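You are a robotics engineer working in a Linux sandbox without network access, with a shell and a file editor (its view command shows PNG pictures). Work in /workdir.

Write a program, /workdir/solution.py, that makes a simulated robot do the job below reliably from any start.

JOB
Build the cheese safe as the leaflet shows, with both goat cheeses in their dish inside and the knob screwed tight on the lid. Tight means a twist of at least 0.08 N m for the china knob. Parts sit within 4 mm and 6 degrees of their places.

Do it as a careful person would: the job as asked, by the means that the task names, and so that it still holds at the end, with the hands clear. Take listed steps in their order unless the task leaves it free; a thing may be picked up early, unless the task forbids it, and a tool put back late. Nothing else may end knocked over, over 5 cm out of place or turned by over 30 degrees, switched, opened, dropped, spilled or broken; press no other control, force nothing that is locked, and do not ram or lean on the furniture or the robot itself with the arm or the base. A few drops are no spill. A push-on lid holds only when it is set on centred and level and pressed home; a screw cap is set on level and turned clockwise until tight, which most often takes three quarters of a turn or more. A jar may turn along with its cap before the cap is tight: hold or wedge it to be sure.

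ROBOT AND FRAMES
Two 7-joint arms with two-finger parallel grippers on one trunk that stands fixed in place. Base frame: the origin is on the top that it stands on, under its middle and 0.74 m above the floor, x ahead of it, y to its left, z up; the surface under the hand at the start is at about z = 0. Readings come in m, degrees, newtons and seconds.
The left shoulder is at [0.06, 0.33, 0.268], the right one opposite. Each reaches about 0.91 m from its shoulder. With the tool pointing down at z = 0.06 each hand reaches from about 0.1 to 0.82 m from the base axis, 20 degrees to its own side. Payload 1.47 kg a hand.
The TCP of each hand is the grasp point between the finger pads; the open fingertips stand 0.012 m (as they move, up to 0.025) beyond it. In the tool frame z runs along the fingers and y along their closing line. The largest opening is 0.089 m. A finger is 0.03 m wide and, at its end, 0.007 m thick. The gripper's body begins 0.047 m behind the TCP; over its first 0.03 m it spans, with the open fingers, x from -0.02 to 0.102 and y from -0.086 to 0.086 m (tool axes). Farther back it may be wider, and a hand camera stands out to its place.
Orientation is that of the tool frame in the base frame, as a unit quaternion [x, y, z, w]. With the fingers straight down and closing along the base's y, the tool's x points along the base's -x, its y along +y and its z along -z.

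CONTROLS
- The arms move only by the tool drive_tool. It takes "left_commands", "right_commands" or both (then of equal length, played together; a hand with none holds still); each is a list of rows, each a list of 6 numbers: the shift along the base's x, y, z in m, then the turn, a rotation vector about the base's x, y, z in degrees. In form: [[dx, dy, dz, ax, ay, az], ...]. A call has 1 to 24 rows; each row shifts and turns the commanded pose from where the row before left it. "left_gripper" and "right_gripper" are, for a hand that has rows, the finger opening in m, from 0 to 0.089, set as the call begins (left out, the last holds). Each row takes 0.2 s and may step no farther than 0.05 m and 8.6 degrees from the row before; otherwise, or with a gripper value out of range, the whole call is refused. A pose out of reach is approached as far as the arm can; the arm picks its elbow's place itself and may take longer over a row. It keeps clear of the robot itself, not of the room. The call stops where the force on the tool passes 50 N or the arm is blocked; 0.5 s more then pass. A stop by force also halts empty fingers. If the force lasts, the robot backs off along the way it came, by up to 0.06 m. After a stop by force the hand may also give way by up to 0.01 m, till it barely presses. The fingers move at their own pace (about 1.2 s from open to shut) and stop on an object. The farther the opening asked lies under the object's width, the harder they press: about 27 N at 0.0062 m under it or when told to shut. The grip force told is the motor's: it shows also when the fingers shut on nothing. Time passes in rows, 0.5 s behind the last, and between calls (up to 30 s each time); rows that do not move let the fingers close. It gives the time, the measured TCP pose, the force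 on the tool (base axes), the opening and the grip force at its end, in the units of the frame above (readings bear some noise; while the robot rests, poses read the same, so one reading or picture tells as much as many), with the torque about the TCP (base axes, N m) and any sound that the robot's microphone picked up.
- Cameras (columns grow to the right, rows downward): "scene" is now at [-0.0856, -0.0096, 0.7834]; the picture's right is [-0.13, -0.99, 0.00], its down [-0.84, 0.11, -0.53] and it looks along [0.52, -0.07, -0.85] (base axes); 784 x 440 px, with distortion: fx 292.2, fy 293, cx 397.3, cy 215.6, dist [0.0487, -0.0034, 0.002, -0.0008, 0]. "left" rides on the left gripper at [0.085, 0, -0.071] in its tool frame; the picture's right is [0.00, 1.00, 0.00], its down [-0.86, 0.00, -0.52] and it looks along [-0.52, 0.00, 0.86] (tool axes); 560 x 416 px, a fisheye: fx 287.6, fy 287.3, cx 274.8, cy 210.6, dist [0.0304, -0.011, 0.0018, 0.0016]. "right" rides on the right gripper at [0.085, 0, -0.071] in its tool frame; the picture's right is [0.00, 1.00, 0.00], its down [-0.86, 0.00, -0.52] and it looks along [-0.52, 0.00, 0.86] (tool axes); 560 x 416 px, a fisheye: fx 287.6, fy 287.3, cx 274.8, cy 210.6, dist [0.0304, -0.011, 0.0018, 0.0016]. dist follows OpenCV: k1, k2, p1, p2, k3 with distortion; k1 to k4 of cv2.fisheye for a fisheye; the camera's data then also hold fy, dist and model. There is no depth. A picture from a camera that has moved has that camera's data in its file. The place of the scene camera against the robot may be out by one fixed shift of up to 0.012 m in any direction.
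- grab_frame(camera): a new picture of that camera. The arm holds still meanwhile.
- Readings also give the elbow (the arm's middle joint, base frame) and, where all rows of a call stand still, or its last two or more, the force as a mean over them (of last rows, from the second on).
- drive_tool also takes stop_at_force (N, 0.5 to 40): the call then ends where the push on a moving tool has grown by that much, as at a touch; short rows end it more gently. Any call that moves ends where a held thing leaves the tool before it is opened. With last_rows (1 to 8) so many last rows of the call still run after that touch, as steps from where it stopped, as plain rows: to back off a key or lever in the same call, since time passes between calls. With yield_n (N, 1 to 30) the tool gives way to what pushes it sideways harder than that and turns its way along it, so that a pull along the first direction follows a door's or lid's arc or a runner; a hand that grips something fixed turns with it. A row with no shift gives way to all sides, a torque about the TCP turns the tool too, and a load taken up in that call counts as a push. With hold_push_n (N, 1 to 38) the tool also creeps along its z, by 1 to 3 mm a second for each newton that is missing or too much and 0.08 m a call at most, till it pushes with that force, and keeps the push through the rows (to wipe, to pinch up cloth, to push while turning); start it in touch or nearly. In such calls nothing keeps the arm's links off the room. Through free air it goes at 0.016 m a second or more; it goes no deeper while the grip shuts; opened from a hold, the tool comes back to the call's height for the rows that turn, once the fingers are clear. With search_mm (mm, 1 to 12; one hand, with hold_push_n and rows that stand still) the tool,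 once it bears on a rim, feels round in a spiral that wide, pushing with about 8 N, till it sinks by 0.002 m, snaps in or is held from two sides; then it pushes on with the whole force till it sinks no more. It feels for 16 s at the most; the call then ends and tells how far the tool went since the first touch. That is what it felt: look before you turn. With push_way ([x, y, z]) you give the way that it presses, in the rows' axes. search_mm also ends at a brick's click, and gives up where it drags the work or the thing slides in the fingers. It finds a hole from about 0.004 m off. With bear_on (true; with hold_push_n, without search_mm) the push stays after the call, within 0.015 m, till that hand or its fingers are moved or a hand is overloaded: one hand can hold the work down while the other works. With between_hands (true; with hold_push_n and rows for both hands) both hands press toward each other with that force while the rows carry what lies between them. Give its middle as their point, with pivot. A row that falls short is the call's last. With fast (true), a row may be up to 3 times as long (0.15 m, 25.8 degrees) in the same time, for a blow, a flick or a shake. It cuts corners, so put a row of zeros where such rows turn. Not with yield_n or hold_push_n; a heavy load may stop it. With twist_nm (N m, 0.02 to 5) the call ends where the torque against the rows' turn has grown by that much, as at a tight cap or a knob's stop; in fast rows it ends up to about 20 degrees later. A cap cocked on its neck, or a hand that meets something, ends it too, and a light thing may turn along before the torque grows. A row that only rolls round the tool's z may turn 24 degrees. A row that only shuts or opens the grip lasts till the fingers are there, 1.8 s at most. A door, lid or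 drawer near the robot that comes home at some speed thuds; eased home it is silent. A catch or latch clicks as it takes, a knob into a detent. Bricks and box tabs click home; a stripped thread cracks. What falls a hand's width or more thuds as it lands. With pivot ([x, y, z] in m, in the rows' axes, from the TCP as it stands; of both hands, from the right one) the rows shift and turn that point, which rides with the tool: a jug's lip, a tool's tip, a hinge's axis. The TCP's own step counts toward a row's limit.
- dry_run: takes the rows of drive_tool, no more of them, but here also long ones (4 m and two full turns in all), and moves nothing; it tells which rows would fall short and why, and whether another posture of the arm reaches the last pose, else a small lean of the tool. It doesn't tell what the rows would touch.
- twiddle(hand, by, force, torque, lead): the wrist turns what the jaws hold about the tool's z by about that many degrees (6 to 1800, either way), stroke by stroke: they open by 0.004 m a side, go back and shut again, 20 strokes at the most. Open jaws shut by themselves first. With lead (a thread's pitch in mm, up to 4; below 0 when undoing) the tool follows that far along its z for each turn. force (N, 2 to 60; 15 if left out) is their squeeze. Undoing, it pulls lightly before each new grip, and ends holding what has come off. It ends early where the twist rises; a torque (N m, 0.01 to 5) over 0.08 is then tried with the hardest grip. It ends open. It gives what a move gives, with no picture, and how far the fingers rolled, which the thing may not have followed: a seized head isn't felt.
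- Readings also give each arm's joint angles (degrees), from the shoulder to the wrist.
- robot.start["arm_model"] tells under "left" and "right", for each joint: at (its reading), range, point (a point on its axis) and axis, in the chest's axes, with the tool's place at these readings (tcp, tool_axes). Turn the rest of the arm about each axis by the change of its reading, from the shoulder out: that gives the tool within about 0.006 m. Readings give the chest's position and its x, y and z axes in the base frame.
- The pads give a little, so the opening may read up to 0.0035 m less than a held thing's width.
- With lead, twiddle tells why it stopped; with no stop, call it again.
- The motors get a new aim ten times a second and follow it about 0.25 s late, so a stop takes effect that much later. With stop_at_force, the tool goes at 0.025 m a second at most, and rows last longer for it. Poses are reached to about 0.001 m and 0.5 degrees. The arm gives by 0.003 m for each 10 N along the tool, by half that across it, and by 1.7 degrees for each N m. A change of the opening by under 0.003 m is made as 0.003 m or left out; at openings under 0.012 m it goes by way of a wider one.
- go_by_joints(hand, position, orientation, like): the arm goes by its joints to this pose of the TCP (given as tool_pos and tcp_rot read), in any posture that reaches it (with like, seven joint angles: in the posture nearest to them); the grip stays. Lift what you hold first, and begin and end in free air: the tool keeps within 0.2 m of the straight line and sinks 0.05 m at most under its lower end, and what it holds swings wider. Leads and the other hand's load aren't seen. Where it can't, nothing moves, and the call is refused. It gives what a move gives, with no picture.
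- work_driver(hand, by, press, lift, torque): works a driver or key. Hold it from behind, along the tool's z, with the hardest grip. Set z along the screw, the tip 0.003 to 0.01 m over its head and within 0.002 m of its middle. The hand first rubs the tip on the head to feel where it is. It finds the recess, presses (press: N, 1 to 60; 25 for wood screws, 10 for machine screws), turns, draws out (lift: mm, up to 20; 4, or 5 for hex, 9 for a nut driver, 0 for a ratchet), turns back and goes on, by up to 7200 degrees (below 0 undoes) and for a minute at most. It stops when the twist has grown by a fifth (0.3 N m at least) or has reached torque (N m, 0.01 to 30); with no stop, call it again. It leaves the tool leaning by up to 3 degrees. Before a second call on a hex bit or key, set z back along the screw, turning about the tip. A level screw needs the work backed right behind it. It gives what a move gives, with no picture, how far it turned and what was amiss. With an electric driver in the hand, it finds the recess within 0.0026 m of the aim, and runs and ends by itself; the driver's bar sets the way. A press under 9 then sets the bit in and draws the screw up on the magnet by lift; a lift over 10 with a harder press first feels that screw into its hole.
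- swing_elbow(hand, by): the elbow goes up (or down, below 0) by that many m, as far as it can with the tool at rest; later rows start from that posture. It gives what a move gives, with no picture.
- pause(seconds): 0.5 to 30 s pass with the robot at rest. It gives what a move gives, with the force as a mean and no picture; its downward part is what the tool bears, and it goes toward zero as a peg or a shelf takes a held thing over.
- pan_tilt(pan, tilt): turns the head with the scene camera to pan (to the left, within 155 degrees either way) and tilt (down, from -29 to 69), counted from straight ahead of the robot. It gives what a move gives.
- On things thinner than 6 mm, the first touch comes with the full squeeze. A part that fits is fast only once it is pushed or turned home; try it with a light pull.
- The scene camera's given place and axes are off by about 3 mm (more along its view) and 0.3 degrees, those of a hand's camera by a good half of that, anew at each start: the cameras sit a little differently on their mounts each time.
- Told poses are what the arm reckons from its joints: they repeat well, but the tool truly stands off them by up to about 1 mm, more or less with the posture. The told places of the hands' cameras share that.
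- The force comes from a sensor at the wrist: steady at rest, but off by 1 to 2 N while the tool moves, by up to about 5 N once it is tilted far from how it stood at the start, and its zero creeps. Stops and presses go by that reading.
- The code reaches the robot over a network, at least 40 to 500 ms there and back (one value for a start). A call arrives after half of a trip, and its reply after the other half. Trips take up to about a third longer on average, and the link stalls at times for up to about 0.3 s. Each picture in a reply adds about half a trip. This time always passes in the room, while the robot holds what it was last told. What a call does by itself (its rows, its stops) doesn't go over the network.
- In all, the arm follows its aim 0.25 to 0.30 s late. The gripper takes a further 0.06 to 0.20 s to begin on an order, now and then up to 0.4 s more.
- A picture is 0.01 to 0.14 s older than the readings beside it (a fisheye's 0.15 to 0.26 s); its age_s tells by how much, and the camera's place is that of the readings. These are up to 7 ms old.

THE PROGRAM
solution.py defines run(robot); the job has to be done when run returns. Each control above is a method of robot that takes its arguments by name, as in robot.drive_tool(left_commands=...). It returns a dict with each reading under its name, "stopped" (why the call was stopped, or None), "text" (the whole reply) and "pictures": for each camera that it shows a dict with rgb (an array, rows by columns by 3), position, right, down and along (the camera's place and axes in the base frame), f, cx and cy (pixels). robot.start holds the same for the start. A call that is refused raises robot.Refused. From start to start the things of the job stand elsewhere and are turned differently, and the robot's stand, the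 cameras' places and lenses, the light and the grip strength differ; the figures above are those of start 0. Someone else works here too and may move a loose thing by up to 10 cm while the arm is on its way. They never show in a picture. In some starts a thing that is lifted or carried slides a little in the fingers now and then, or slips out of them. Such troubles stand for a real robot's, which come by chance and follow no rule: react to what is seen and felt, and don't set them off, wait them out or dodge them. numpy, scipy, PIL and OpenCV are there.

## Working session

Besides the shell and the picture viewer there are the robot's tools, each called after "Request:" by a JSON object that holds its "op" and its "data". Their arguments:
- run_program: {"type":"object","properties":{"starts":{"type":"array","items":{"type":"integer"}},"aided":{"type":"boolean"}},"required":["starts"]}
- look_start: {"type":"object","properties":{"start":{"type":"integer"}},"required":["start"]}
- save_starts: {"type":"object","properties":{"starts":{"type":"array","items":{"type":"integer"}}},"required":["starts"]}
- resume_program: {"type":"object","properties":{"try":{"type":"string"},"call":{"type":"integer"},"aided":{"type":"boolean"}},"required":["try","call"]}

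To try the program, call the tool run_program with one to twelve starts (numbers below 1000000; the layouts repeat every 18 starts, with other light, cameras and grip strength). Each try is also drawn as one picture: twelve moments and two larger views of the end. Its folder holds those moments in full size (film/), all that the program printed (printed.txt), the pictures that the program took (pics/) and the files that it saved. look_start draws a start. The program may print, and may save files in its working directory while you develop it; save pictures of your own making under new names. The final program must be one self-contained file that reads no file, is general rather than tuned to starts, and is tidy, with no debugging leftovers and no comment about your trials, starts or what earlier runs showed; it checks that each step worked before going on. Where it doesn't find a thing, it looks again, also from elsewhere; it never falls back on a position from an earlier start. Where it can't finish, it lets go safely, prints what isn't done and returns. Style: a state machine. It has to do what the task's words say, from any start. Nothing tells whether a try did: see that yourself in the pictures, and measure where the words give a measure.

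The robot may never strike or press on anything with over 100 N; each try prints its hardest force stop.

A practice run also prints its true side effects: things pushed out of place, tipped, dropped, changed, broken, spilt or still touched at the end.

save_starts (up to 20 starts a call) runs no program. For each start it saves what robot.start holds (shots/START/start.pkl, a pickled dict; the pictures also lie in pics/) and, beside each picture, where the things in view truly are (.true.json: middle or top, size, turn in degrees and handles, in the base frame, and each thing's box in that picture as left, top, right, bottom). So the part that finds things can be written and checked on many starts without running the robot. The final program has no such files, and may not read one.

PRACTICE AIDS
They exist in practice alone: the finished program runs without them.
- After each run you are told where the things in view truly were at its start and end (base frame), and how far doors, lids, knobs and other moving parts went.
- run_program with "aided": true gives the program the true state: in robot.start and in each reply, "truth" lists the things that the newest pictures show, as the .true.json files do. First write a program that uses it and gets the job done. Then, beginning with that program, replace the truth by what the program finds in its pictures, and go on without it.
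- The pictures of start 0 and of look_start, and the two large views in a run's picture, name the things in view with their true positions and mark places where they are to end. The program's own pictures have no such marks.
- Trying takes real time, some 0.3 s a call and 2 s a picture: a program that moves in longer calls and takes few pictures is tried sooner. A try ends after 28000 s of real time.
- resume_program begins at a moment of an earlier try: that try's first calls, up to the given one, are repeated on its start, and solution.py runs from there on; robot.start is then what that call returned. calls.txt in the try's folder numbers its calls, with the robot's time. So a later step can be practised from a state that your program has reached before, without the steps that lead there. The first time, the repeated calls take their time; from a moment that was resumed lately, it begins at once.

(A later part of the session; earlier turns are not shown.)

```bash
cd /workdir; cat dev/src/a_geom.py dev/src/b_shapes.py
```

```text
"""Builds the cheese safe: dish, cheeses, posts, long panels, short panels, lid and knob.

The hand cameras find each part by its edges. A state machine takes the parts to their places in
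the leaflet's order and checks each move by sight and by touch before it goes on.
"""
import copy
from contextlib import suppress
from dataclasses import dataclass, field
from enum import Enum, auto
from itertools import product

import cv2
import numpy as np
from scipy.ndimage import maximum_filter1d
from scipy.spatial.transform import Rotation

MM = 1e-3
UP = np.array([0.0, 0.0, 1.0])


class Trouble(Exception):
    """Something did not go as it should."""


class OutOfReach(Trouble):
    """An arm cannot get to a pose."""


# ---------------------------------------------------------------- poses (4 x 4 matrices) and boxes

def unit(v):
    return v / (np.linalg.norm(v, axis=-1, keepdims=True) + 1e-12)


def frame(position=(0, 0, 0), rotation=np.eye(3)):
    pose = np.eye(4)
    pose[:3, :3], pose[:3, 3] = rotation, position
    return pose


def shift(x=0.0, y=0.0, z=0.0):
    return frame((x, y, z))


def turn(x=0.0, y=0.0, z=0.0):
    """A turn by a rotation vector in degrees."""
    return frame(rotation=cv2.Rodrigues(np.radians([x, y, z]))[0])


def nudge(step):
    """A small move, given in mm and degrees."""
    return shift(*np.multiply(step[:3], MM)) @ turn(*step[3:])


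def inverse(pose):
    return frame(-pose[:3, :3].T @ pose[:3, 3], pose[:3, :3].T)


def apply(pose, points):
    return points @ pose[:3, :3].T + pose[:3, 3]


def difference(start, end):
    """Shift (m) and rotation vector (degrees) that lead from one pose to another, in base axes."""
    rotation = Rotation.from_matrix(end[:3, :3] @ start[:3, :3].T)
    return np.r_[end[:3, 3] - start[:3, 3], rotation.as_rotvec(degrees=True)]


def moved(pose, step):
    return frame(pose[:3, 3] + step[:3], turn(*step[3:])[:3, :3] @ pose[:3, :3])


def apart(first, second):
    """Distance (m) and angle (degrees) between two poses."""
    step = difference(first, second)
    return np.linalg.norm(step[:3]), np.linalg.norm(step[3:])


def near(first, second, millimetres, degrees):
    distance, angle = apart(first, second)
    return distance < millimetres * MM and angle < degrees


def heading(pose):
    return np.degrees(np.arctan2(pose[1, 0], pose[0, 0]))


def tilt(pose):
    return np.degrees(np.arccos(np.clip(pose[2, 2], -1, 1)))


def askew(pose):
    """How many degrees a pose is from resting on a face."""
    return np.degrees(np.arccos(min(np.abs(pose[2, :3]).max(), 1)))


def box(middle, size):
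    """A box as its pose and half sizes, from its middle and size in mm."""
    return shift(*np.multiply(middle, MM)), np.multiply(size, MM / 2)


def placed(pose, boxes, margin=0.0):
    return [(pose @ own, half + margin) for own, half in boxes]


def corners(boxes):
    signs = np.array(list(product((-1, 1), repeat=3)))
    return np.vstack([apply(pose, signs * half) for pose, half in boxes])


def gap(first, second):
    """The least distance between two sets of boxes along separating axes; 0 or less if they meet."""
    if not first or not second:
        return np.inf
    (a, half_a), (b, half_b) = (map(np.array, zip(*boxes)) for boxes in (first, second))
    i, j = np.indices((len(a), len(b))).reshape(2, -1)
    axes_a, axes_b = a[i, :3, :3].transpose(0, 2, 1), b[j, :3, :3].transpose(0, 2, 1)
    across = unit(np.cross(axes_a[:, :, None], axes_b[:, None]).reshape(-1, 9, 3))
    axes = np.concatenate([axes_a, axes_b, across], 1)
    spans = (np.abs(axes @ (b[j, :3, 3:] - a[i, :3, 3:]))
             - np.abs(axes @ a[i, :3, :3]) @ half_a[i, :, None]
             - np.abs(axes @ b[j, :3, :3]) @ half_b[j, :, None])
    return spans.max(1).min()


def hidden(eye, points, boxes):
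    """Which points lie behind one of the boxes, as seen from the eye."""
    behind = np.zeros(len(points), bool)
    for pose, half in boxes:
        start = (eye - pose[:3, 3]) @ pose[:3, :3]
        rays = (points - eye) @ pose[:3, :3] + 1e-12
        low, high = (-half - start) / rays, (half - start) / rays
        enter, leave = np.minimum(low, high).max(1), np.maximum(low, high).min(1)
        behind |= (enter < leave) & (enter < 1) & (leave > 0)
    return behind


# ---------------------------------------------------------------- shapes (measures in mm)

def rectangle(length, width, x=0, y=0):
    return np.array([(-1, -1), (1, -1), (1, 1), (-1, 1)]) * (length / 2, width / 2) + (x, y)


def circle(radius, x=0, count=48):
    angles = np.linspace(0, 2 * np.pi, count, endpoint=False)
    return np.c_[x + radius * np.cos(angles), radius * np.sin(angles)]


def loop(outline, z):
    points = np.c_[outline, np.full(len(outline), z)]
    return list(zip(points, np.roll(points, -1, 0)))


def uprights(outline, low, high):
    return [(np.r_[point, low], np.r_[point, high]) for point in outline]


def prism(outline, low, high):
    return loop(outline, low) + loop(outline, high) + uprights(outline, low, high)


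class Angular:
    """A thing that shows fixed edges. Points are spaced along them, with at least so many on each."""

    def __init__(self, edges, boxes, spacing, least=1, solids=None):
        points, tangents = [], []
        for start, end in edges:
            count = max(least, int(np.linalg.norm(end - start) / spacing) - 1)
            points += list(np.linspace(start, end, count + 2)[1:-1] * MM)
            tangents += [unit(end - start)] * count
        self.points, self.tangents, self.boxes = np.array(points), np.array(tangents), boxes
        self.hull, self.solids = corners(boxes), solids or boxes

    def outline(self, pose, picture):
        """Points on the edges that face the camera, with their directions, in the thing's frame."""
        own = placed(pose, self.solids, -0.05 * MM)
        seen = ~hidden(picture.eye, apply(pose, self.points), own)
        return self.points[seen], self.tangents[seen]


class Round:
    """A turned thing, made of convex pieces that are given as (radius, height) pairs."""

    def __init__(self, pieces, boxes):
        self.pieces = [np.vstack([np.c_[circle(radius), np.full(48, z)] for radius, z in piece]) * MM
                       for piece in pieces]
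        self.boxes, self.hull = boxes, np.vstack(self.pieces)

    def outline(self, pose, picture):
        """Points on the silhouette, with their directions, in the thing's frame."""
        flat = [picture.project(apply(pose, piece)).astype(np.float32) for piece in self.pieces]
        hulls = [cv2.convexHull(pixels, returnPoints=False)[:, 0] for pixels in flat]
        points, tangents = [], []
        for k, (piece, hull) in enumerate(zip(self.pieces, hulls)):
            ring = piece[np.r_[hull, hull[0]]]
            length = np.r_[0, np.cumsum(np.linalg.norm(np.diff(ring, axis=0), axis=1))]
            even = np.linspace(0, length[-1], 60, endpoint=False)
            ring = np.stack([np.interp(even, length, values) for values in ring.T], 1)
            others = [flat[n][hulls[n]] for n in range(len(flat)) if n != k]
            free = [all(cv2.pointPolygonTest(other, tuple(pixel), False) < 0 for other in others)
                    for pixel in picture.project(apply(pose, ring))]
            points.append(ring[free])
            tangents.append(unit(np.roll(ring, -1, 0) - np.roll(ring, 1, 0))[free])
        return np.vstack(points), np.vstack(tangents)


def drum(diameter, low, high):
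    """Boxes that together come close to a cylinder."""
    plank = [box((0, 0, (low + high) / 2), (diameter, 0.41 * diameter, high - low))]
    return [placed(turn(z=angle), plank)[0] for angle in (0, 45, 90, 135)]


def board_shape():
    return Angular(loop(rectangle(310, 260), 10), [box((0, 0, 5), (310, 260, 10))], 6)


def base_shape():
    edges = loop(rectangle(196, 156), 26) + loop(rectangle(119, 59), 26)
    for x, y in MORTISES:
        edges += loop(rectangle(21, 21, x, y), 26)
    return Angular(edges, [box((0, 0, 13), (196, 156, 26))], 3)


def dish_shape():
    edges = prism(rectangle(116, 56), 0, 16) + loop(circle(25, -28), 16) + loop(circle(25, 28), 16)
    return Angular(edges, [box((0, 0, 8), (116, 56, 16))], 3)


def cheese_shape():
    upper = [(21.3, 29.5), (20.7, 31.8), (19.1, 33.4), (16.8, 34)]
    return Round([upper + [(22, 17)] + [(radius, 34 - z) for radius, z in upper]], drum(44, 0, 34))


def knob_shape():
    head, neck = [(9.7, 13.5), (15, 18), (15, 28), (14, 30), (12, 31)], [(9.7, 0), (9.7, 13.5)]
    return Round([head, neck], drum(30, 16, 31) + drum(19, 0, 16))


def post_shape():
    """A square post with grooves along its +x and +y faces."""
    section = np.array([(-10, -10), (10, -10), (10, -3.5), (5, -3.5), (5, 3.5), (10, 3.5),
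                        (10, 10), (3.5, 10), (3.5, 5), (-3.5, 5), (-3.5, 10), (-10, 10)])
    edges = loop(section, 0) + loop(section, 115) + uprights(section[np.abs(section).max(1) == 10], 0, 115)
    pieces = ((-2.5, -2.5, 15, 15), (0, -6.75, 20, 6.5), (-6.75, 0, 6.5, 20), (6.75, 6.75, 6.5, 6.5))
    solids = [box((x, y, 57.5), (length, width, 115)) for x, y, length, width in pieces]
    return Angular(edges, [box((0, 0, 57.5), (20, 20, 115))], 6, 4, solids)


def panel_shape(length):
    """A frame with gauze in it; its bevels make it look a little thinner than it is."""
    window = [(np.r_[x0, y, z0], np.r_[x1, y, z1]) for y in (-2.75, 2.75)
              for (x0, z0, _), (x1, z1, _) in loop(rectangle(length - 26, 69, 0, 47.5), 0)]
    return Angular(prism(rectangle(length, 5.5), 0, 95) + window, [box((0, 0, 47.5), (length, 5.5, 95))], 7, 6)


def lid_shape():
    """The lid, from the underside of its plug up; the stud stands on top."""
    boxes = [box((0, 0, 12), (188, 148, 8)), box((0, 0, 4), (142, 102, 8)), box((0, 0, 22), (6, 6, 12))]
    return Angular(loop(rectangle(188, 148), 16), boxes, 3)


def fingers_shape():
    """The outline of the wide open fingers as their own camera sees it, in the tool's frame."""
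    lines = np.array([((14, 48, 10.5), (14, 50.5, 10.5)), ((14, 52.65, 9), (14, 52.65, -2)),
                      ((11, 44.1, 9), (-11, 44.1, 9)), ((-14, 44.1, 7), (-14, 44.1, -10))])
    return Angular([*lines, *lines * (1, -1, 1)], HAND_BODY[:1], 100, 8)


def fingertip(opening):
    """How far the fingertips stand beyond the TCP at this opening, in m."""
    return np.sqrt(0.055 ** 2 - (opening / 2 - 0.009) ** 2) - 0.030


def finger_boxes(opening):
    tip, inner = fingertip(opening) / MM, opening / 2 / MM
    parts = ((30, inner, inner + 7, 0, 19), (30, inner, inner + 13, 18, 45), (36, max(inner - 6, 6), inner + 38, 42, 68))
    return [box((0, side * (near + far) / 2, tip - (front + back) / 2), (width, far - near, back - front))
            for side in (-1, 1) for width, near, far, front, back in parts]


def hand_boxes(opening):
    return finger_boxes(opening) + HAND_BODY


# Palm, camera, the gripper's body and the wrist, in the tool's frame.
HAND_BODY = [box((0, 0, -62), (44, 172, 30)), box((62, 0, -85), (84, 50, 76)),
             box((0, 0, -125), (84, 130, 100)), box((0, 0, -235), (100, 100, 120))]
WIDE_OPEN = 88.8
MORTISES = [(-75, -55), (75, -55), (75, 55), (-75, 55)]
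DOWN = turn(y=180)
STANDING, OVERTURNED = np.eye(4), turn(x=180)
LYING = turn(x=90)
```

```bash
cd /workdir; cat dev/src/c_vision.py dev/src/d_world.py
```

```text
# ---------------------------------------------------------------- seeing

class Picture:
    """A hand camera's fisheye picture, with the tool's pose and the camera's mount on it."""

    def __init__(self, data, tool, mount, opening):
        self.rgb = np.asarray(data["rgb"], np.float32)
        self.logarithm = np.log(cv2.GaussianBlur(self.rgb, (0, 0), 0.7) + 25)
        self.focal, self.middle = np.array([data["f"], data["fy"]]), np.array([data["cx"], data["cy"]])
        self.lens = [*data["dist"][::-1], 1]
        self.data, self.tool, self.mount, self.opening = data, tool, mount, opening
        self.set_pose(tool @ mount)
        rows, columns = np.indices(self.rgb.shape[:2])
        inside = np.hypot(columns - self.middle[0], rows - self.middle[1]) < 1.04 * self.focal[0]
        inside &= rows - self.middle[1] < np.where(abs(columns - self.middle[0]) < 14, 0.645, 0.57) * self.focal[1]
        self.clear = np.zeros(rows.shape, np.uint8)
        self.clear[6:-6, 6:-6] = inside[6:-6, 6:-6]
        self.field, self.pads = self.clear.copy(), placed(tool, finger_boxes(opening)[::3], -0.3 * MM)
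        for finger in placed(tool, finger_boxes(opening), 1.5 * MM):
            shadow = cv2.convexHull(self.project(corners([finger])).astype(np.int32))
            cv2.fillConvexPoly(self.clear, shadow, 0)

    def set_pose(self, pose):
        self.pose, self.eye = pose, pose[:3, 3]

    def from_pose(self, pose):
        other = copy.copy(self)
        other.set_pose(pose)
        return other

    def remounted(self, mount):
        return Picture(self.data, self.tool, mount, self.opening)

    def in_hand(self):
        """The picture for a look at what the fingers hold: that lies before them, not behind."""
        other = copy.copy(self)
        other.clear = self.field
        return other

    def project(self, points):
        local = (points - self.eye) @ self.pose[:3, :3]
        radius = np.hypot(local[..., 0], local[..., 1]) + 1e-12
        angle = np.minimum(np.arctan2(radius, local[..., 2]), 1.5)
        bent = angle * np.polyval(self.lens, angle * angle)
        return local[..., :2] * (bent / radius)[..., None] * self.focal + self.middle

    def shows(self, pixels):
        return sample(self.clear, pixels, cv2.INTER_NEAREST) > 0

    def edges(self, shape, pose, blinds):
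        """The shape's visible edge points and directions, in its own frame."""
        points, tangents = shape.outline(pose, self)
        if not len(points):
            return points, tangents
        world = apply(pose, points)
        seen = self.shows(self.project(world)[None])[0] & ~hidden(self.eye, world, blinds)
        return points[seen], tangents[seen]

    def across(self, pose, points, tangents):
        """Where edge points fall in the picture, and the direction across the edge there."""
        pixels = self.project(apply(pose, points))
        along = unit(self.project(apply(pose, points + tangents * MM)) - pixels)
        return pixels, along[:, ::-1] * (1, -1)


def sample(image, pixels, interpolation=cv2.INTER_LINEAR):
    return cv2.remap(image, pixels.astype(np.float32), None, interpolation)


def trace(picture, shape, pose, blinds, reach):
    """Seeks each edge point within some pixels across its edge: points, pixels, normals, weights."""
    points, tangents = picture.edges(shape, pose, blinds)
    if not len(points):
        return points, np.zeros((0, 2)), np.zeros((0, 2)), np.zeros(0)
    pixels, normals = picture.across(pose, points, tangents)
    steps = np.arange(-reach - 1, reach + 1.1, 0.5)
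    lines = pixels[:, None] + steps[:, None] * normals[:, None]
    along = (normals[:, ::-1] * (1, -1))[:, None]
    profile = sum(sample(picture.rgb, lines + k * along, cv2.INTER_CUBIC) for k in (-1, 0, 1)) / 3
    slope = np.linalg.norm(profile[:, 2:] - profile[:, :-2], axis=2)
    before, middle, after, steps = slope[:, :-2], slope[:, 1:-1], slope[:, 2:], steps[2:-2]
    merit = ((middle >= before) & (middle >= after)) * np.sqrt(middle) * np.exp(-0.5 * (steps / reach) ** 2)
    best = np.arange(len(points)), merit.argmax(1)
    bend = before[best] - 2 * middle[best] + after[best] - 1e-6
    offsets = steps[best[1]] + 0.25 * np.clip((before[best] - after[best]) / bend, -1, 1)
    weights = (merit[best] > 0) * np.clip(middle[best] / 20, 0, 1) ** 2
    return points, pixels + offsets[:, None] * normals, normals, weights


def agreement(shape, pose, pictures, blinds=(), ways=None):
    """The share of the shape's visible edge that the pictures show at this pose; None if it is hidden.

    Half of it is for the edges that lie across one way (the worst of those given, else of the thing's
    axes), so that the ends of a thing count as much as its long sides.
    """
    scores, shares = [], []
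    for picture in pictures:
        points, pixels, normals, weights = trace(picture, shape, pose, blinds, 3)
        points = apply(pose, points)
        meant = picture.project(points)
        scores += list(weights * np.exp(-(((meant - pixels) * normals).sum(1) / 0.8) ** 2))
        shares.append([(unit(picture.project(points + way * MM) - meant) * normals).sum(1) ** 2 + 1e-9
                       for way in ways or pose[:3, :3].T])
    if len(scores) < 25:
        return None
    return (np.mean(scores) + min(np.average(scores, weights=share) for share in np.hstack(shares))) / 2


def fit(shape, pose, pictures, doubt, blinds=(), about=None, reaches=(5, 3, 2, 1.5), mount_doubt=()):
    """Moves a pose till the shape's edges lie on those in the pictures.

    The doubts (mm and degrees, in the thing's axes or those of about) say how far off the pose may be.
    With mount_doubt (in the tool's axes) the camera's mount is fitted too, and is given with the pose.
    """
    about = pose if about is None else about
    doubt, own = np.r_[doubt, mount_doubt] + 1e-4, inverse(about) @ pose
    change = np.zeros(len(doubt))

    def state(change):
        views = [p.from_pose(p.tool @ nudge(change[6:]) @ p.mount) if mount_doubt else p for p in pictures]
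        return about @ nudge(change[:6]) @ own, views

    def misses(change, traces):
        now, views = state(change)
        return np.concatenate([((view.project(apply(now, points)) - pixels) * normals).sum(1)
                               for view, (points, pixels, normals, _) in zip(views, traces)])

    for reach in reaches:
        now, views = state(change)
        traces = [trace(view, shape, now, blinds, reach) for view in views]
        strength = np.concatenate([found[3] for found in traces])
        miss = misses(change, traces)
        slopes = np.stack([misses(change + step, traces) - miss for step in 0.01 * np.eye(len(doubt))], 1) / 0.01
        step = np.zeros(len(doubt))
        for power in (0.5, 1, 1):
            weights = strength / (1 + ((miss + slopes @ step) / (0.25 * reach)) ** 2) ** power
            normal = slopes.T @ (slopes * weights[:, None]) + np.diag(doubt ** -2)
            step = -np.linalg.solve(normal, slopes.T @ (weights * miss) + change / doubt ** 2)
        change += step
    pose = state(change)[0]
    return (pose, nudge(change[6:]) @ pictures[0].mount) if mount_doubt else pose


def fit_edge_on(shape, pose, picture):
    """Moves a held panel in its own plane till its corners and joints lie on marks in the picture."""
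    image, end = cv2.blur(picture.logarithm, (5, 1)), shape.hull[:, 0].max() / MM
    before, after = np.roll(image, 2, 0) - image, np.roll(image, -2, 0) - image
    steps = np.linalg.norm(cv2.Sobel(image, -1, 0, 1), axis=2)
    lines = 2 * (np.minimum(abs(before), abs(after)) * (before * after > 0)).sum(2)
    steps, lines = (marks / (maximum_filter1d(marks, 5, 0) + 0.25) for marks in (steps, lines))
    green = image @ np.float32([-1, 2, -1])
    green = cv2.blur(np.clip((green - np.median(green) - 0.06) / 0.12, 0, 1), (1, 5))
    over, under = np.roll(green, 5, 0), np.roll(green, -5, 0)
    inner = 0.5 + 0.5 * np.minimum(over, under)
    maps = {"near end": steps * np.maximum(under - over, 0), "far end": steps * np.maximum(over - under, 0),
            "corner": 0.6 * maximum_filter1d(steps * inner, 5, 0), "joint": lines * inner}

    spots = [(side * along, 0, height) for along in (end, end - 13) for side in (-1, 1) for height in (0, 95)]
    spots, joints = apply(pose, np.array(spots) * MM), np.arange(8) >= 4
    seen = ~hidden(picture.eye, spots, placed(pose, shape.boxes, -0.05 * MM))
    rows = picture.project(spots[seen])[:, 1]
    x, z, pitch = np.meshgrid(np.arange(-6, 6.1, 0.25), np.arange(-8, 26, 0.5), np.arange(-12, 12.1, 0.25))
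    cos, sin = np.cos(np.radians(pitch)), np.sin(np.radians(pitch))
    merit = -0.15 * np.sqrt(np.abs(x) / 2 + np.abs(z) / 5 + np.abs(pitch) / 2)
    for (a, b, c), row, joint in zip(apply(inverse(picture.tool), spots[seen]), rows, joints[seen]):
        name = "joint" if joint else "near end" if row == rows.min() else "far end" if row == rows.max() else "corner"
        local = np.stack([a * cos + c * sin + x * MM, np.full(x.shape, b), c * cos - a * sin + z * MM], -1)
        pixels = picture.project(apply(picture.tool, local)).reshape(len(x), -1, 2)
        merit += sample(maps[name] * picture.clear, pixels).reshape(x.shape)
    best = np.unravel_index(merit.argmax(), merit.shape)
    return picture.tool @ nudge((x[best], 0, z[best], 0, pitch[best], 0)) @ inverse(picture.tool) @ pose


def fit_held(shape, pose, picture, roll):
    """Finds a held thing that may have slid or turned in the fingers; roll is the doubt about its turn."""
    pictures, fits = [picture.in_hand()], [(0.2, pose)]
    for slide in (0, -3, 3, 6, 9, 12, 15, 18, 21, 24, 27):
        guess = shift(z=-slide * MM) @ pose
        for doubt, reaches in (((0.1, 0.5, 1.5, 0, 0, 0), (5, 3)), ((1, 0.5, 1, 0.3, 1, roll), (5, 3, 2, 1.5))):
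            guess = fit(shape, guess, pictures, doubt, picture.pads, picture.tool, reaches)
        score = agreement(shape, guess, pictures, picture.pads, [UP]) or 0
        fits.append((score - 0.02 * min(apart(pose, guess)[0] / MM, 3), guess))
    return max(fits, key=lambda entry: entry[0])[1]


def notches(pose, pictures, blinds):
    """For each side of a standing post, how unlike the plain middle of its top the spot of a groove looks."""
    spots = np.array([(x, y, 115) for x in (6.5, 8) for y in (-2, 0, 2)] + [(0, 0, 115)]) * MM
    points = np.array([apply(pose @ turn(z=angle), spots) for angle in (0, 90, 180, 270)])
    contrasts = [np.zeros(4)]
    for picture in pictures:
        pixels = picture.project(points)
        if picture.shows(pixels).all() and not hidden(picture.eye, points.reshape(-1, 3), blinds).any():
            colours = sample(picture.logarithm, pixels)
            contrasts.append(np.tanh(2 * np.linalg.norm(colours[:, :-1] - colours[:, -1:], axis=2)).mean(1))
    return np.sum(contrasts, 0) / max(len(contrasts) - 1, 1)


class Overview:
    """The edges of several pictures, laid over each other on level planes."""

    CELL, DIRECTIONS = 2 * MM, 12
    XS, YS = np.arange(-0.04, 0.70, CELL), np.arange(-0.66, 0.62, CELL)

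    def __init__(self, pictures):
        self.pictures, self.planes = pictures, {}

    def plane(self, height):
        """One map of edge strength for each direction across an edge."""
        level = round(height / 0.004)
        if level not in self.planes:
            grid = np.stack(np.broadcast_arrays(self.XS[:, None], self.YS, level * 0.004), -1)
            angles = np.linspace(0, np.pi, self.DIRECTIONS, endpoint=False)
            total, views = np.zeros((self.DIRECTIONS, *grid.shape[:2]), np.float32), 0.1
            for picture in self.pictures:
                pixels = picture.project(grid)
                flat = sample(picture.logarithm, pixels)
                dx, dy = cv2.Sobel(flat, -1, 0, 1, scale=0.25), cv2.Sobel(flat, -1, 1, 0, scale=0.25)
                xx, xy, yy = (np.einsum("ijk,ijk->ij", a, b) for a, b in ((dx, dx), (dx, dy), (dy, dy)))
                weight = np.float32(picture.shows(pixels) * unit(picture.eye - grid)[..., 2] ** 4)
                weight *= weight > 0.15
                strength = (xx + yy) / (xx + yy + 0.12 ** 2)
                for k, angle in enumerate(np.float32(2 * angles)):
                    match = ((xx - yy) * np.cos(angle) + 2 * xy * np.sin(angle)) / (xx + yy + 1e-9)
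                    total[k] += weight * cv2.dilate(strength * np.maximum(match, 0) ** 3, np.ones((3, 3)))
                views = views + weight
            self.planes[level] = total / views
        return self.planes[level]

    def guesses(self, shape, rest, period, count):
        """The likeliest poses of a thing that rests like this, turned about the vertical."""
        above = self.pictures[0].from_pose(shift(z=0.5) @ DOWN)
        points, tangents = shape.outline(rest, above)
        points, tangents = apply(rest, points), tangents @ rest[:3, :3].T
        top = np.flatnonzero(points[:, 2] > points[:, 2].max() - 4 * MM)
        top = top[np.linspace(0, len(top) - 1, min(len(top), 48)).astype(int)]
        points, tangents = points[top], tangents[top]
        size = np.hypot(points[:, 0], points[:, 1]).max() / self.CELL
        border, maps = int(size) + 2, self.plane(points[:, 2].mean())
        rows, columns = maps.shape[1:]
        maps = np.pad(maps, ((0, 0), (border, border), (border, border)))
        best, best_yaw = np.zeros((rows, columns), np.float32), np.zeros((rows, columns))
        for yaw in np.linspace(0, period, int(np.radians(period) * size / 2) + 1, endpoint=False):
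            cells = np.round(apply(turn(z=yaw), points)[:, :2] / self.CELL).astype(int) + border
            angles = np.arctan2(tangents[:, 1], tangents[:, 0]) + np.radians(yaw + 90)
            score = np.zeros((rows, columns), np.float32)
            for (i, j), k in zip(cells, np.round(angles / np.pi * self.DIRECTIONS).astype(int)):
                score += maps[k % self.DIRECTIONS, i:i + rows, j:j + columns]
            np.copyto(best_yaw, yaw, where=score > best)
            np.maximum(best, score, out=best)
        poses = []
        for _ in range(count):
            i, j = np.unravel_index(best.argmax(), best.shape)
            poses.append(shift(self.XS[i], self.YS[j]) @ turn(z=best_yaw[i, j]) @ rest)
            cv2.circle(best, (int(j), int(i)), 8, 0, -1)
        return poses


# ---------------------------------------------------------------- the parts and their places

@dataclass(eq=False)
class Kind:
    """A kind of thing, and how it is held and put in. Measures are in mm and degrees."""
    name: str
    shape: object
    count: int
    period: int             # it looks the same after this turn about its axis; 0 if it is round
    rests: tuple            # how it may stand or lie, the usual way first
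    flip: object = None     # a turn upside down that leaves it looking the same
    ways: int = 180         # the turn from one way of gripping it to the next
    pinch: float = 0        # where the pads bear, above its foot
    reach: float = 0        # how far the fingertips go beyond that
    width: float = 0        # its width between the pads
    closing: float = 0      # the opening to ask for to hold it
    depth: float = 0        # how far it sinks into its place
    play: float = 0         # how far it can shift in its place
    slack: float = 4        # how far off its place it may look, sitting there

    def turns(self, pose):
        return [pose @ turn(z=angle) for angle in range(0, 360, self.period or 30)]

    def flips(self, pose):
        return [pose] if self.flip is None else [pose, pose @ self.flip]

    def likeness(self, pose, other):
        """Of the poses that cannot be told from this one, the one that is turned most like the other."""
        poses = [turned for flipped in self.flips(pose) for turned in self.turns(flipped)]
        if not self.period:
            poses = [flipped @ turn(z=heading(inverse(flipped) @ other)) for flipped in self.flips(pose)]
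        return min(poses, key=lambda candidate: apart(candidate, other)[1])


BOARD = Kind("board", board_shape(), 2, 180, (STANDING,))
BASE = Kind("base", base_shape(), 1, 180, (STANDING,))
DISH = Kind("dish", dish_shape(), 1, 180, (STANDING,),
            pinch=11, reach=4, width=56, closing=50, depth=5, play=3)
CHEESE = Kind("cheese", cheese_shape(), 2, 0, (STANDING, turn(y=25), turn(y=90)), shift(z=34 * MM) @ OVERTURNED,
              ways=30, pinch=17, reach=7, width=44, closing=41.8, depth=7, play=6)
POST = Kind("post", post_shape(), 4, 360, (STANDING, turn(x=90), turn(x=-90)),
            shift(z=115 * MM) @ turn(z=90) @ OVERTURNED,
            ways=90, pinch=88, reach=12, width=20, closing=12, depth=20, play=1, slack=7)
LONG_PANEL, SHORT_PANEL = (
    Kind(name, panel_shape(length), 2, 180, (STANDING, LYING), shift(z=95 * MM) @ OVERTURNED,
         pinch=83, reach=14, width=6, closing=0, depth=95, play=1, slack=5)
    for name, length in (("long panel", 138), ("short panel", 98)))
LID = Kind("lid", lid_shape(), 1, 180, (STANDING,),
           ways=30, pinch=23, reach=5, width=6, closing=0, depth=8, play=2)
KNOB = Kind("knob", knob_shape(), 1, 0, (STANDING, OVERTURNED, turn(y=75), turn(y=105)),
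            ways=30, pinch=22, reach=8, width=30, closing=24, depth=4.7, play=3)

KINDS = (BOARD, BASE, LID, DISH, LONG_PANEL, SHORT_PANEL, POST, CHEESE, KNOB)
ON_TABLE, PANELS = (BOARD, BASE), (LONG_PANEL, SHORT_PANEL)
THREAD = 7.3 * MM           # the knob's place is where it sits on the stud; screwing takes it this far down


@dataclass
class Place:
    kind: Kind
    pose: np.ndarray        # in the base's frame
    supports: tuple = ()    # the places of the parts that hold it; none where the base does


# In the leaflet's order.
PLACES = ([Place(DISH, nudge((0, 0, 21, 0, 0, 0)))]
          + [Place(CHEESE, nudge((x, 0, 30, 0, 0, 0)), (0,)) for x in (-28, 28)]
          + [Place(POST, nudge((x, y, 6, 0, 0, 90 * k))) for k, (x, y) in enumerate(MORTISES)]
          + [Place(LONG_PANEL, nudge((0, y, 26, 0, 0, 0)), posts) for y, posts in ((-55, (3, 4)), (55, (5, 6)))]
          + [Place(SHORT_PANEL, nudge((x, 0, 26, 0, 0, 90)), posts) for x, posts in ((-75, (3, 6)), (75, (4, 5)))]
          + [Place(LID, nudge((0, 0, 113, 0, 0, 0)), (3, 4, 5, 6)), Place(KNOB, shift(z=129 * MM + THREAD), (11,))])

SHOULDERS = {"left": np.array([0.06, 0.33]), "right": np.array([0.06, -0.33])}
TABLE = [box((300, 0, -50), (2000, 2000, 100))]
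TRUNK = drum(100, 0, 400) + [column for x, y in SHOULDERS.values()
                             for column in placed(shift(x, y), drum(126, 0, 15) + drum(96, 0, 400))]


@dataclass(eq=False)
class Thing:
    kind: Kind
    pose: np.ndarray
    place: int = None       # its index in PLACES, once it sits there

    def boxes(self, margin=0.0):
        return placed(self.pose, self.kind.shape.boxes, margin)

    def middle(self):
        own = self.kind.shape.hull
        return apply(self.pose, (own.min(0) + own.max(0)) / 2)

    def heights(self):
        return apply(self.pose, self.kind.shape.hull)[:, 2]


class World:
    """What is known of the things on the table."""

    def __init__(self):
        self.things, self.keep_out = [], []

    def without(self, thing):
        other = copy.copy(self)
        other.things = [known for known in self.things if known is not thing]
        return other

    def forget(self, thing):
        self.things = self.without(thing).things

    def all(self, kind):
        return [thing for thing in self.things if thing.kind is kind]

    def missing(self):
        return [kind for kind in KINDS if len(self.all(kind)) < kind.count]

    def at(self, place):
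        return next((thing for thing in self.things if thing.place == place), None)

    def open_places(self, *kinds):
        return [k for k, place in enumerate(PLACES) if not self.at(k) and place.kind in (kinds or KINDS)]

    def supports(self, place):
        """The things that hold a part in this place."""
        things = [self.at(other) for other in PLACES[place].supports]
        return things if things and all(things) else self.all(BASE)

    def pose_of(self, place, height=0):
        """Where a place is, going by the things that hold a part there; posts count so many mm over its foot."""
        things, pose = self.supports(place), PLACES[place].pose
        if things[0].kind is BASE:
            return things[0].pose @ pose
        if len(things) == 1:
            return things[0].pose @ inverse(PLACES[things[0].place].pose) @ pose
        seen, meant = self.posts_at(place, height)
        angle = np.angle(np.vdot(meant - meant.mean(), seen))
        origin = seen.mean() - meant.mean() * np.exp(1j * angle)
        return shift(origin.real, origin.imag) @ turn(z=np.degrees(angle)) @ pose

    def posts_at(self, place, height):
        """Where the posts round a place are and where the leaflet has them, as complex numbers; they may lean."""
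        posts = self.supports(place)
        level = (PLACES[place].pose[2, 3] + height * MM - PLACES[posts[0].place].pose[2, 3]) * UP
        return (np.array([complex(*apply(post.pose, level)[:2]) for post in posts]),
                np.array([complex(*PLACES[post.place].pose[:2, 3]) for post in posts]))

    def assign(self, thing):
        """Notes in which place a thing sits, if in any."""
        kind, thing.place = thing.kind, None
        for place in self.open_places(kind):
            goal = self.pose_of(place, 0.7 * kind.depth)
            pose = kind.likeness(thing.pose, goal)
            if near(shift(z=np.clip(goal[2, 3] - pose[2, 3], 0, THREAD * (kind is KNOB))) @ pose, goal, kind.slack, 6):
                thing.pose, thing.place = pose, place

    def levels(self, kind):
        """The heights at which a thing may rest, the usual two first."""
        if kind in ON_TABLE:
            return [0]
        tops = [thing.heights().max() for thing in self.all(BASE)]
        tops += [thing.pose[2, 3] + 16 * MM for thing in self.all(LID) if kind is KNOB]
        tops += [self.at(3).heights().max()] if self.at(3) and kind in (LID, *PANELS) else []
        return [22 * MM] * (kind is LID) + [10 * MM, 0] + tops

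    def boxes(self, *without):
        return [own for thing in self.things if thing not in without for own in thing.boxes()]

    def is_plausible(self, thing):
        """Whether a newly seen thing sits in a place, or rests on something and cuts into nothing."""
        if thing.kind in ON_TABLE:
            return gap(thing.boxes(), self.boxes()) > -4 * MM
        if gap(thing.boxes(-8 * MM), self.keep_out) < 0:
            return False
        trial = copy.copy(thing)
        if self.all(BASE):
            self.assign(trial)
        contact = gap(thing.boxes(), self.boxes() + TABLE)
        flush = [other for other in self.things if other.kind in PANELS and gap(thing.boxes(), other.boxes()) < -2 * MM]
        return trial.place is not None or (-5 * MM < contact < (15 if thing.kind is LID else 4) * MM and not flush)

    def blinds(self, thing):
        """What may hide this thing's edges; a standing post has its foot in a holder or a mortise."""
        boxes = [own for other in self.things if other is not thing and other.kind not in (BOARD, BASE, DISH)
                 for own in other.boxes(0.5 * MM)]
        if thing.kind is POST and abs(thing.pose[2, 2]) > 0.98:
            boxes += placed(shift(*thing.middle() - 48 * MM * UP), [box((0, 0, 0), (36, 36, 26))])
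        return boxes

    def move(self, thing, pose):
        """Notes a thing's new pose; the base takes along all that sits in it."""
        if thing.kind is BASE:
            for other in self.things:
                if other.place is not None:
                    other.pose = pose @ inverse(thing.pose) @ other.pose
        thing.pose = pose

    def fence(self):
        """Keeps the hands off what lies behind the boards, and off the leaflet behind the lid's board."""
        if self.keep_out or BOARD in self.missing() or LID in self.missing():
            return
        board = min(self.all(BOARD), key=lambda thing: apart(thing.pose, self.all(LID)[0].pose)[0])
        edge = BOARD.likeness(board.pose, STANDING) @ shift(0.165)
        self.keep_out = (placed(edge, [box((150, 0, 35), (300, 1200, 70))])
                         + placed(edge @ turn(y=15), [box((100, -70, 150), (200, 500, 300))]))
```

```bash
cd /workdir; cat dev/src/e_search.py dev/src/f_arm.py dev/src/g_plan.py
```

```text
# ---------------------------------------------------------------- finding things

PLAINLY_SEEN = 0.43         # the agreement at which a thing is found without a wider search
SEEN = 0.33                 # the least at which it counts as found
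STILL_THERE = 0.22          # the same for a thing that is known to be there
GONE = 0.16                 # under this a thing is plainly not there


def measure(world, thing, pictures, doubt=(4, 4, 1.5), lean=None, reaches=(5, 3, 2, 1.5)):
    """Fits a thing to the pictures; lean is the doubt about its lean. Gives its pose and agreement."""
    kind, blinds = thing.kind, world.blinds(thing)
    if kind is POST and thing.place is not None:
        return measure_lean(world, thing, pictures)
    if lean is None:
        lean = 3 * (askew(thing.pose) > 1)
    spin = 3 if kind.period or abs(thing.pose[2, 2]) < 0.999 else 0
    doubt = (*doubt[:2], max(doubt[2], lean / 2), lean, lean, spin)
    pose = fit(kind.shape, thing.pose, pictures, doubt, blinds, frame(thing.middle()), reaches)
    if kind is POST and tilt(pose) < 10:
        sides = notches(pose, pictures, blinds)
        pairs = sides + np.roll(sides, -1) + (0.3, 0, 0, 0)
        pose = pose @ turn(z=90 * pairs.argmax())
    return pose, agreement(kind.shape, pose, pictures, blinds)


def measure_lean(world, post, pictures):
    """The same for a post that stands in its mortise, where it can only wobble."""
    upright, blinds, fits = world.pose_of(post.place), world.blinds(post), []
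    for start in (frame(upright[:3, 3], post.pose[:3, :3]), upright):
        pose = fit(POST.shape, start, pictures, (0.5, 0.5, 0.3, 1.5, 1.5, 1.5), blinds, reaches=(8, 5, 3, 2, 1.5))
        score = agreement(POST.shape, pose, pictures, blinds)
        if score is None:
            return post.pose, None
        fits.append((pose, score * near(pose, upright, 3, 6.5)))
    return max(fits, key=lambda entry: entry[1])


def attitudes(thing):
    """Other ways in which a thing at this spot may stand, lie or lean, each with the doubt about its lean."""
    kind = thing.kind
    if kind.period:
        return [] if kind in ON_TABLE else [(thing.pose, 12)]
    found = []
    for rest in kind.rests:
        upright = abs(rest[2, 2]) > 0.999
        for bearing in range(0, 360, 360 if upright else 60):
            pose = turn(z=bearing) @ rest
            found.append((frame(thing.middle() - Thing(kind, pose).middle()) @ pose, 0 if upright else 12))
    return found


def settle(world, thing, pictures):
    """Gives a thing the attitude that best explains the pictures, and tells its agreement."""
    kind, best = thing.kind, (0, 0, thing.pose)
    for pose, lean in [(thing.pose, 0)] + attitudes(thing):
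        trial = Thing(kind, pose)
        for _ in range(2 if lean else 1):
            trial.pose, score = measure(world, trial, pictures, lean=lean)
        if score and world.is_plausible(trial):
            best = max(best, (score - 0.1 * (lean > 0), score, trial.pose), key=lambda entry: entry[0])
    thing.pose = best[2]
    if not kind.period and 1 < tilt(thing.pose) < 179:
        bearing = np.degrees(np.arctan2(thing.pose[1, 2], thing.pose[0, 2]))
        thing.pose = frame(thing.pose[:3, 3]) @ turn(z=bearing) @ turn(y=tilt(thing.pose))
    over = min((thing.heights().min() - level for level in world.levels(kind)), key=abs)
    if askew(thing.pose) < 0.1 and abs(over) < 4 * MM:
        thing.pose = shift(z=-over) @ thing.pose
        thing.pose = measure(world, thing, pictures, (2, 2, 0))[0]
    return best[1]


def candidates(world, kind, overview, rests, levels):
    """Poses in which the pictures may show a thing of this kind that rests like this."""
    solid, poses = world.boxes() + TABLE + world.keep_out, []
    for rest, level in product(rests, levels):
        rest = shift(z=level - Thing(kind, rest).heights().min()) @ rest
        poses += overview.guesses(kind.shape, rest, kind.period, 3 * kind.count + 6)
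    return [pose for pose in poses if -12 * MM < gap(Thing(kind, pose).boxes(), solid) < 15 * MM]


def seek(world, kind, pictures, poses, least=SEEN):
    """Adds to the world the missing things of a kind that the pictures show near these poses."""
    fits, shortlist = [measure(world, Thing(kind, pose), pictures) for pose in poses], []
    for pose, _ in sorted(fits, key=lambda entry: -(entry[1] or 0)):
        if all(apart(pose, other.pose)[0] > 4 * MM for other in shortlist):
            shortlist.append(Thing(kind, pose))
    scores = [(settle(world, thing, pictures), thing) for thing in shortlist[:2 * kind.count + 3]]
    for score, thing in sorted(scores, key=lambda entry: -entry[0]):
        if score >= least and kind in world.missing() and world.is_plausible(thing):
            world.things.append(thing)


def find_base(pictures):
    """The base's pose, or None if the pictures do not show it."""
    bare = World()
    seek(bare, BASE, pictures, candidates(bare, BASE, Overview(pictures), BASE.rests, (0,)))
    return bare.things[0].pose if bare.things else None


def take_stock(world, pictures):
    """Checks the known things against the pictures, and seeks those that have gone or are unknown."""
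    for thing in [thing for kind in KINDS for thing in world.all(kind) if thing.place is None or kind is POST]:
        pose, score = measure(world, thing, pictures, (4, 4, 0))
        if score is None or score >= STILL_THERE:
            world.move(thing, thing.pose if score is None else pose)
        elif thing.kind is BASE and (pose := find_base(pictures)) is not None:
            world.move(thing, BASE.likeness(pose, thing.pose))
        elif thing.place is None and thing.kind is not BASE:
            world.forget(thing)
    overview = Overview(pictures)
    for kind in world.missing():
        poses = candidates(world, kind, overview, kind.rests[:1], world.levels(kind)[:2])
        seek(world, kind, pictures, poses, SEEN if kind in ON_TABLE else PLAINLY_SEEN)
        world.fence()
    for kind in [kind for kind in world.missing() if kind not in ON_TABLE and world.all(BASE)]:
        poses = candidates(world, kind, overview, kind.rests if kind.period else kind.rests[:1], world.levels(kind))
        seek(world, kind, pictures, poses + [world.pose_of(place) for place in world.open_places(kind)])


def mount_by_fingers(pictures):
    """Where a camera truly sits on its hand, going by where it shows the wide open fingers."""
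    mount, fingers = pictures[0].mount, fingers_shape()
    views = [picture.in_hand().from_pose(mount) for picture in pictures]
    fits = [fit(fingers, nudge((*start, 0, 0, 0)), views, (2, 2, 2, 0, 0, 0))
            for start in product((-2, 2), (-1, 1), (-2, 2))]
    scores = [agreement(fingers, pose, views) or 0 for pose in fits]
    return inverse(fits[np.argmax(scores)]) @ mount if max(scores) > 0.5 else mount


def mount_by_base(base, pictures):
    """How a camera is truly turned on its hand, going by views of the base from several sides."""
    pose, mount = fit(BASE.shape, base, pictures, (5, 5, 0, 0, 0, 2), reaches=(8, 5, 3, 2, 1.5, 1.5),
                      mount_doubt=(0.3,) * 6)
    score = agreement(BASE.shape, pose, [picture.remounted(mount) for picture in pictures]) or 0
    return mount if score >= SEEN and near(mount, pictures[0].mount, 4, 1.2) else pictures[0].mount


# ---------------------------------------------------------------- an arm

def camera_pose(data):
    axes = np.array([data["right"], data["down"], data["along"]]).T
    return frame(data["position"], Rotation.from_matrix(axes).as_matrix())


class Arm:
    """One arm: where it is told to be (aim), where it is (pose), and what it feels and sees."""

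    STILL = np.zeros(6)

    def __init__(self, robot, side):
        self.robot, self.side, self.shoulder = robot, side, SHOULDERS[side]
        self.outward = np.sign(self.shoulder[1])
        self.call(robot.pause, seconds=0.5)
        self.aim, self.parked, self.calibrated, self.beyond = self.pose, False, False, []
        data = robot.grab_frame(camera=side)["pictures"][side]
        self.told_mount = self.mount = inverse(self.pose) @ camera_pose(data)

    def call(self, control, **arguments):
        try:
            reply = control(**arguments)
        except self.robot.Refused as refusal:
            raise Trouble(f"a move was refused ({refusal})") from refusal
        rotation = Rotation.from_quat(reply[f"{self.side}_tcp_rot"]).as_matrix()
        self.pose = frame(reply[f"{self.side}_tool_pos"], rotation)
        self.lift = reply[f"{self.side}_force"][2]
        self.width, self.squeeze = reply[f"{self.side}_grip_width"], reply[f"{self.side}_grasp_force"]
        return reply

    def look(self):
        data = self.robot.grab_frame(camera=self.side)["pictures"][self.side]
        self.pose = camera_pose(data) @ inverse(self.told_mount)
        return Picture(data, self.pose, self.mount, self.width)

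    def drive(self, rows, opening=None, guard=None):
        """Plays rows. With a guard (N) it may end at a touch, and tells whether it did."""
        options = {} if guard is None else {"stop_at_force": guard}
        if opening is not None:
            options[f"{self.side}_gripper"] = float(opening * MM)
        self.parked = False
        for first in range(0, len(rows), 24):
            batch = np.array(rows[first:first + 24])
            reply = self.call(self.robot.drive_tool, **{f"{self.side}_commands": batch.tolist()}, **options)
            if reply["stopped"]:
                self.aim = self.pose
                if guard is None or "left the tool" in reply["stopped"]:
                    raise Trouble(reply["stopped"])
                return True
            for row in batch:
                self.aim = moved(self.aim, row)
            if not near(self.pose, self.aim, *((2, 1.5) if "out of reach" in reply["text"] else (12, 6))):
                self.beyond.append(self.aim)
                self.aim = self.pose
                raise OutOfReach(f"the {self.side} hand did not get where it was sent")
        return False

    def follow(self, poses, step=30, rest=3, **options):
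        """Goes through the poses in steps of so many mm, and comes to rest."""
        rows = []
        for start, end in zip([self.aim, *poses], poses):
            distance, angle = apart(start, end)
            count = int(np.ceil(max(distance / (step * MM), angle / 8.4) - 1e-3))
            rows += [difference(start, end) / max(count, 1)] * count
        return self.drive(rows + [self.STILL] * rest, **options)

    def steer(self, pose, **options):
        """Goes to a pose in free air and makes up for what it misses it by; tells whether it touched something."""
        for _ in range(3):
            if self.follow([pose], **options):
                return True
            self.aim = moved(self.aim, 0.7 * difference(self.aim, self.pose))
            if near(self.pose, pose, 1, 0.5):
                break
        return False

    def grip(self, opening):
        self.drive([self.STILL] * 2, opening)

    def feel(self, distance, limit):
        """Goes down so many mm, one at a time, till the tool is borne up by that force."""
        for _ in range(round(distance)):
            if self.lift > limit:
                break
            self.drive([np.array([0, 0, -MM, 0, 0, 0]), self.STILL])

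    def reaches(self, poses):
        rows = [difference(start, end).tolist() for start, end in zip([self.aim, *poses], poses)]
        try:
            return "fall short" not in self.robot.dry_run(**{f"{self.side}_commands": rows})["text"]
        except self.robot.Refused:
            return False

    def unwind(self, pose):
        """Goes by its joints to a pose in free air, into its plain posture."""
        self.call(self.robot.go_by_joints, hand=self.side, position=pose[:3, 3].tolist(),
                  orientation=Rotation.from_matrix(pose[:3, :3]).as_quat().tolist(),
                  like=[float(-self.outward * self.polar(pose)[1]), 0, 0, 100, 0, 80, 0])
        self.aim = pose

    def prepare(self, pose):
        """Makes sure that it can go on to a pose nearby, if need be in another posture."""
        if not self.reaches([pose]):
            self.unwind(self.aim)
            if not self.reaches([pose]):
                self.beyond.append(pose)
                raise OutOfReach(f"the {self.side} hand cannot reach its goal")

    def twiddle(self, **arguments):
        reply = self.call(self.robot.twiddle, hand=self.side, **arguments)
        self.aim = self.pose
        return reply

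    def polar(self, pose):
        """A tool pose as radius and bearing from the shoulder, height, yaw from that bearing, and lean."""
        x, y = pose[:2, 3] - self.shoulder
        bearing = np.degrees(np.arctan2(y, x))
        lean = unit(np.cross(pose[:3, 2], UP)) * (180 - tilt(pose))
        yaw = heading(turn(*-lean) @ pose @ DOWN)
        return np.r_[np.hypot(x, y), bearing, pose[2, 3], (yaw - bearing) % 360, apply(turn(z=-yaw), lean)[:2]]

    def unpolar(self, radius, bearing, height, yaw=180, *lean):
        return shift(*self.shoulder, height) @ turn(z=bearing) @ shift(radius) @ turn(z=yaw) @ turn(*lean) @ DOWN


# ---------------------------------------------------------------- planning

CLEARANCE = 30 * MM
HOLDERS = [box((300, 0, 0), (2000, 2000, 50))]      # holders and clips stand about this high


@dataclass
class Job:
    """The move of one thing."""
    arm: Arm
    thing: Thing
    grip: np.ndarray        # the tool's pose in the thing's frame
    opening: float          # how many mm the fingers are open on the way to it and from it
    goal: np.ndarray
    place: int              # None where the thing is only set down
    depth: float            # how many mm it sinks in at the goal
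    rounds: int = 0         # how often it has failed to go in
    origin: np.ndarray = None       # where the thing was taken from, as long as it may be put back there

    def boxes(self):
        """The hand with its load, in the tool's frame."""
        return hand_boxes(self.opening * MM) + placed(inverse(self.grip), self.thing.kind.shape.boxes)


def cleared(pose, boxes, obstacles):
    """The pose, raised till the boxes that ride on it are well clear of the obstacles."""
    while (lack := CLEARANCE - gap(placed(pose, boxes), obstacles)) > 0 and pose[2, 3] < 0.45:
        pose = shift(z=np.clip(lack, 5 * MM, CLEARANCE)) @ pose
    return pose


def route(arm, start, end, boxes, obstacles):
    """Poses that lead up from the start, out from the trunk and round the shoulder, to over the end."""
    keys = [arm.polar(pose) for pose in (start, start, end, end)]
    for key, pose in ((keys[1], start), (keys[2], end)):
        key[:2] = arm.polar(shift(max(pose[0, 3], 0.29), pose[1, 3]) @ DOWN)[:2]
    line = [keys[0]]
    for first, second in zip(keys, keys[1:]):
        radius, bearing, _, yaw, *lean = second - first
        length = np.hypot(radius, np.radians(bearing) * max(first[0], second[0]))
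        count = np.ceil(max(length / 0.04, (abs(bearing + yaw) + np.linalg.norm(lean)) / 13) - 1e-3)
        line += list(np.linspace(first, second, int(count) + 1)[1:])
    line = np.array(line)
    heights = [cleared(arm.unpolar(*point), boxes, obstacles + HOLDERS)[2, 3] for point in line]
    heights = maximum_filter1d(heights, 3)
    line[:, 2] = np.minimum(np.maximum.accumulate(heights), np.maximum.accumulate(heights[::-1])[::-1])
    return [arm.unpolar(*point) for point in line]


def thinned(path):
    return [path[k] for k in np.unique(np.linspace(0, len(path) - 1, 10).round().astype(int))]


def grips(kind):
    """The tool's poses on a thing, in its frame, each with an opening and a penalty for a poorer hold."""
    holds = ((0, 0, kind.reach, 18), (1, 7, 4, 18), (1, -7, 4, 18), (2, 0, kind.reach, 9), (3, 0, 0, 18),
             (3, 7, 0, 18), (3, -7, 0, 18), (4, 0, 1, 8))
    for way, pitch, (penalty, aside, reach, spare) in product(range(0, 360, kind.ways), range(-150, 151, 15), holds):
        grip = shift(z=kind.pinch * MM) @ turn(z=way) @ DOWN @ turn(y=pitch)
        yield penalty, grip @ shift(aside * MM, 0, reach * MM - fingertip(kind.width * MM)), kind.width + spare


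def strain(arm, tool):
    """How awkward a tool pose is for an arm; infinite if it is plainly out of reach."""
    lean = 180 - tilt(tool)
    wrist = np.linalg.norm(tool[:2, 3] - 0.27 * tool[:2, 2] - arm.shoulder)
    yaw = abs(arm.polar(tool)[3] - 180)
    if lean > 62 or yaw > 165 or not 0.2 < wrist < 0.73 or any(near(tool, pose, 15, 10) for pose in arm.beyond):
        return np.inf
    other = np.linalg.norm(tool[:2, 3] - 0.15 * tool[:2, 2] - arm.shoulder * (1, -1))
    cramp = 50 * max(0.24 - wrist, 0) + 30 * max(wrist - 0.6, 0) + 60 * max(0.23 - other, 0)
    return lean / 12 + (yaw / 130) ** 2 + 2 * wrist + cramp


def has_room(world, job, pose):
    """Whether the hand, open or shut, is free when the job's thing is in this pose."""
    kind, tool = job.thing.kind, pose @ job.grip
    others = world.boxes(job.thing) + TABLE + TRUNK + world.keep_out
    fingers = finger_boxes(job.opening * MM) + finger_boxes(kind.width * MM)
    return (gap(placed(tool, fingers), others) > 1.4 * MM
            and gap(placed(tool, HAND_BODY), others + placed(pose, kind.shape.boxes)) > 6 * MM)


def jobs(world, arms, things, goals):
    """The ways of taking one of the things to one of the goals, the easiest first."""
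    kind, options = things[0].kind, []
    for arm, thing, (penalty, grip, opening) in product(arms, things, grips(kind)):
        axial = grip[2, 2] < -0.999 and np.allclose(grip[:2, 3], 0)
        for pose in kind.flips(thing.pose):
            first = penalty + strain(arm, pose @ grip)
            for place, goal in goals if first < np.inf else ():
                if axial or kind is not KNOB or place is None:
                    job = Job(arm, thing, grip, opening, goal, place, 0 if place is None else kind.depth)
                    options.append((first + strain(arm, goal @ grip), pose, job))
    known = {}
    for cost, pose, job in sorted(options, key=lambda option: option[0]):
        if cost == np.inf:
            return
        for end in (pose, job.goal):
            key = landmark(end @ job.grip), job.opening
            if key not in known:
                known[key] = has_room(world, job, end)
            if not known[key]:
                break
        else:
            yield pose, job


def landmark(pose):
    """A key that is the same for poses that are all but the same."""
    return tuple(np.round(np.r_[pose[:3, 3] / (2 * MM), pose[:3, :3].ravel() * 20]).astype(int))


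def free_spots(world, thing, arms):
    """For each arm the roomiest spots on the table near the thing, where it can be gripped anew."""
    others, spots = world.boxes(thing) + TRUNK + world.keep_out, []
    for x, y in product(np.arange(0.14, 0.5, 0.03), np.arange(-0.55, 0.43, 0.03)):
        room = gap([box((x / MM, y / MM, 20), (30, 30, 40))], others)
        if room > 20 * MM and np.linalg.norm(thing.middle()[:2] - (x, y)) > 0.01:
            spots.append((0.05 * apart(shift(x, y), thing.pose)[0] - min(room, 0.07), x, y))
    chosen = set()
    for arm in arms:
        near = [(x, y) for _, x, y in sorted(spots) if 0.27 < np.linalg.norm((x, y) - arm.shoulder) < 0.65]
        chosen.update(near[:1] + [spot for spot in near if np.linalg.norm(np.subtract(spot, near[0])) > 0.1][:1])
    return sorted(chosen)
```

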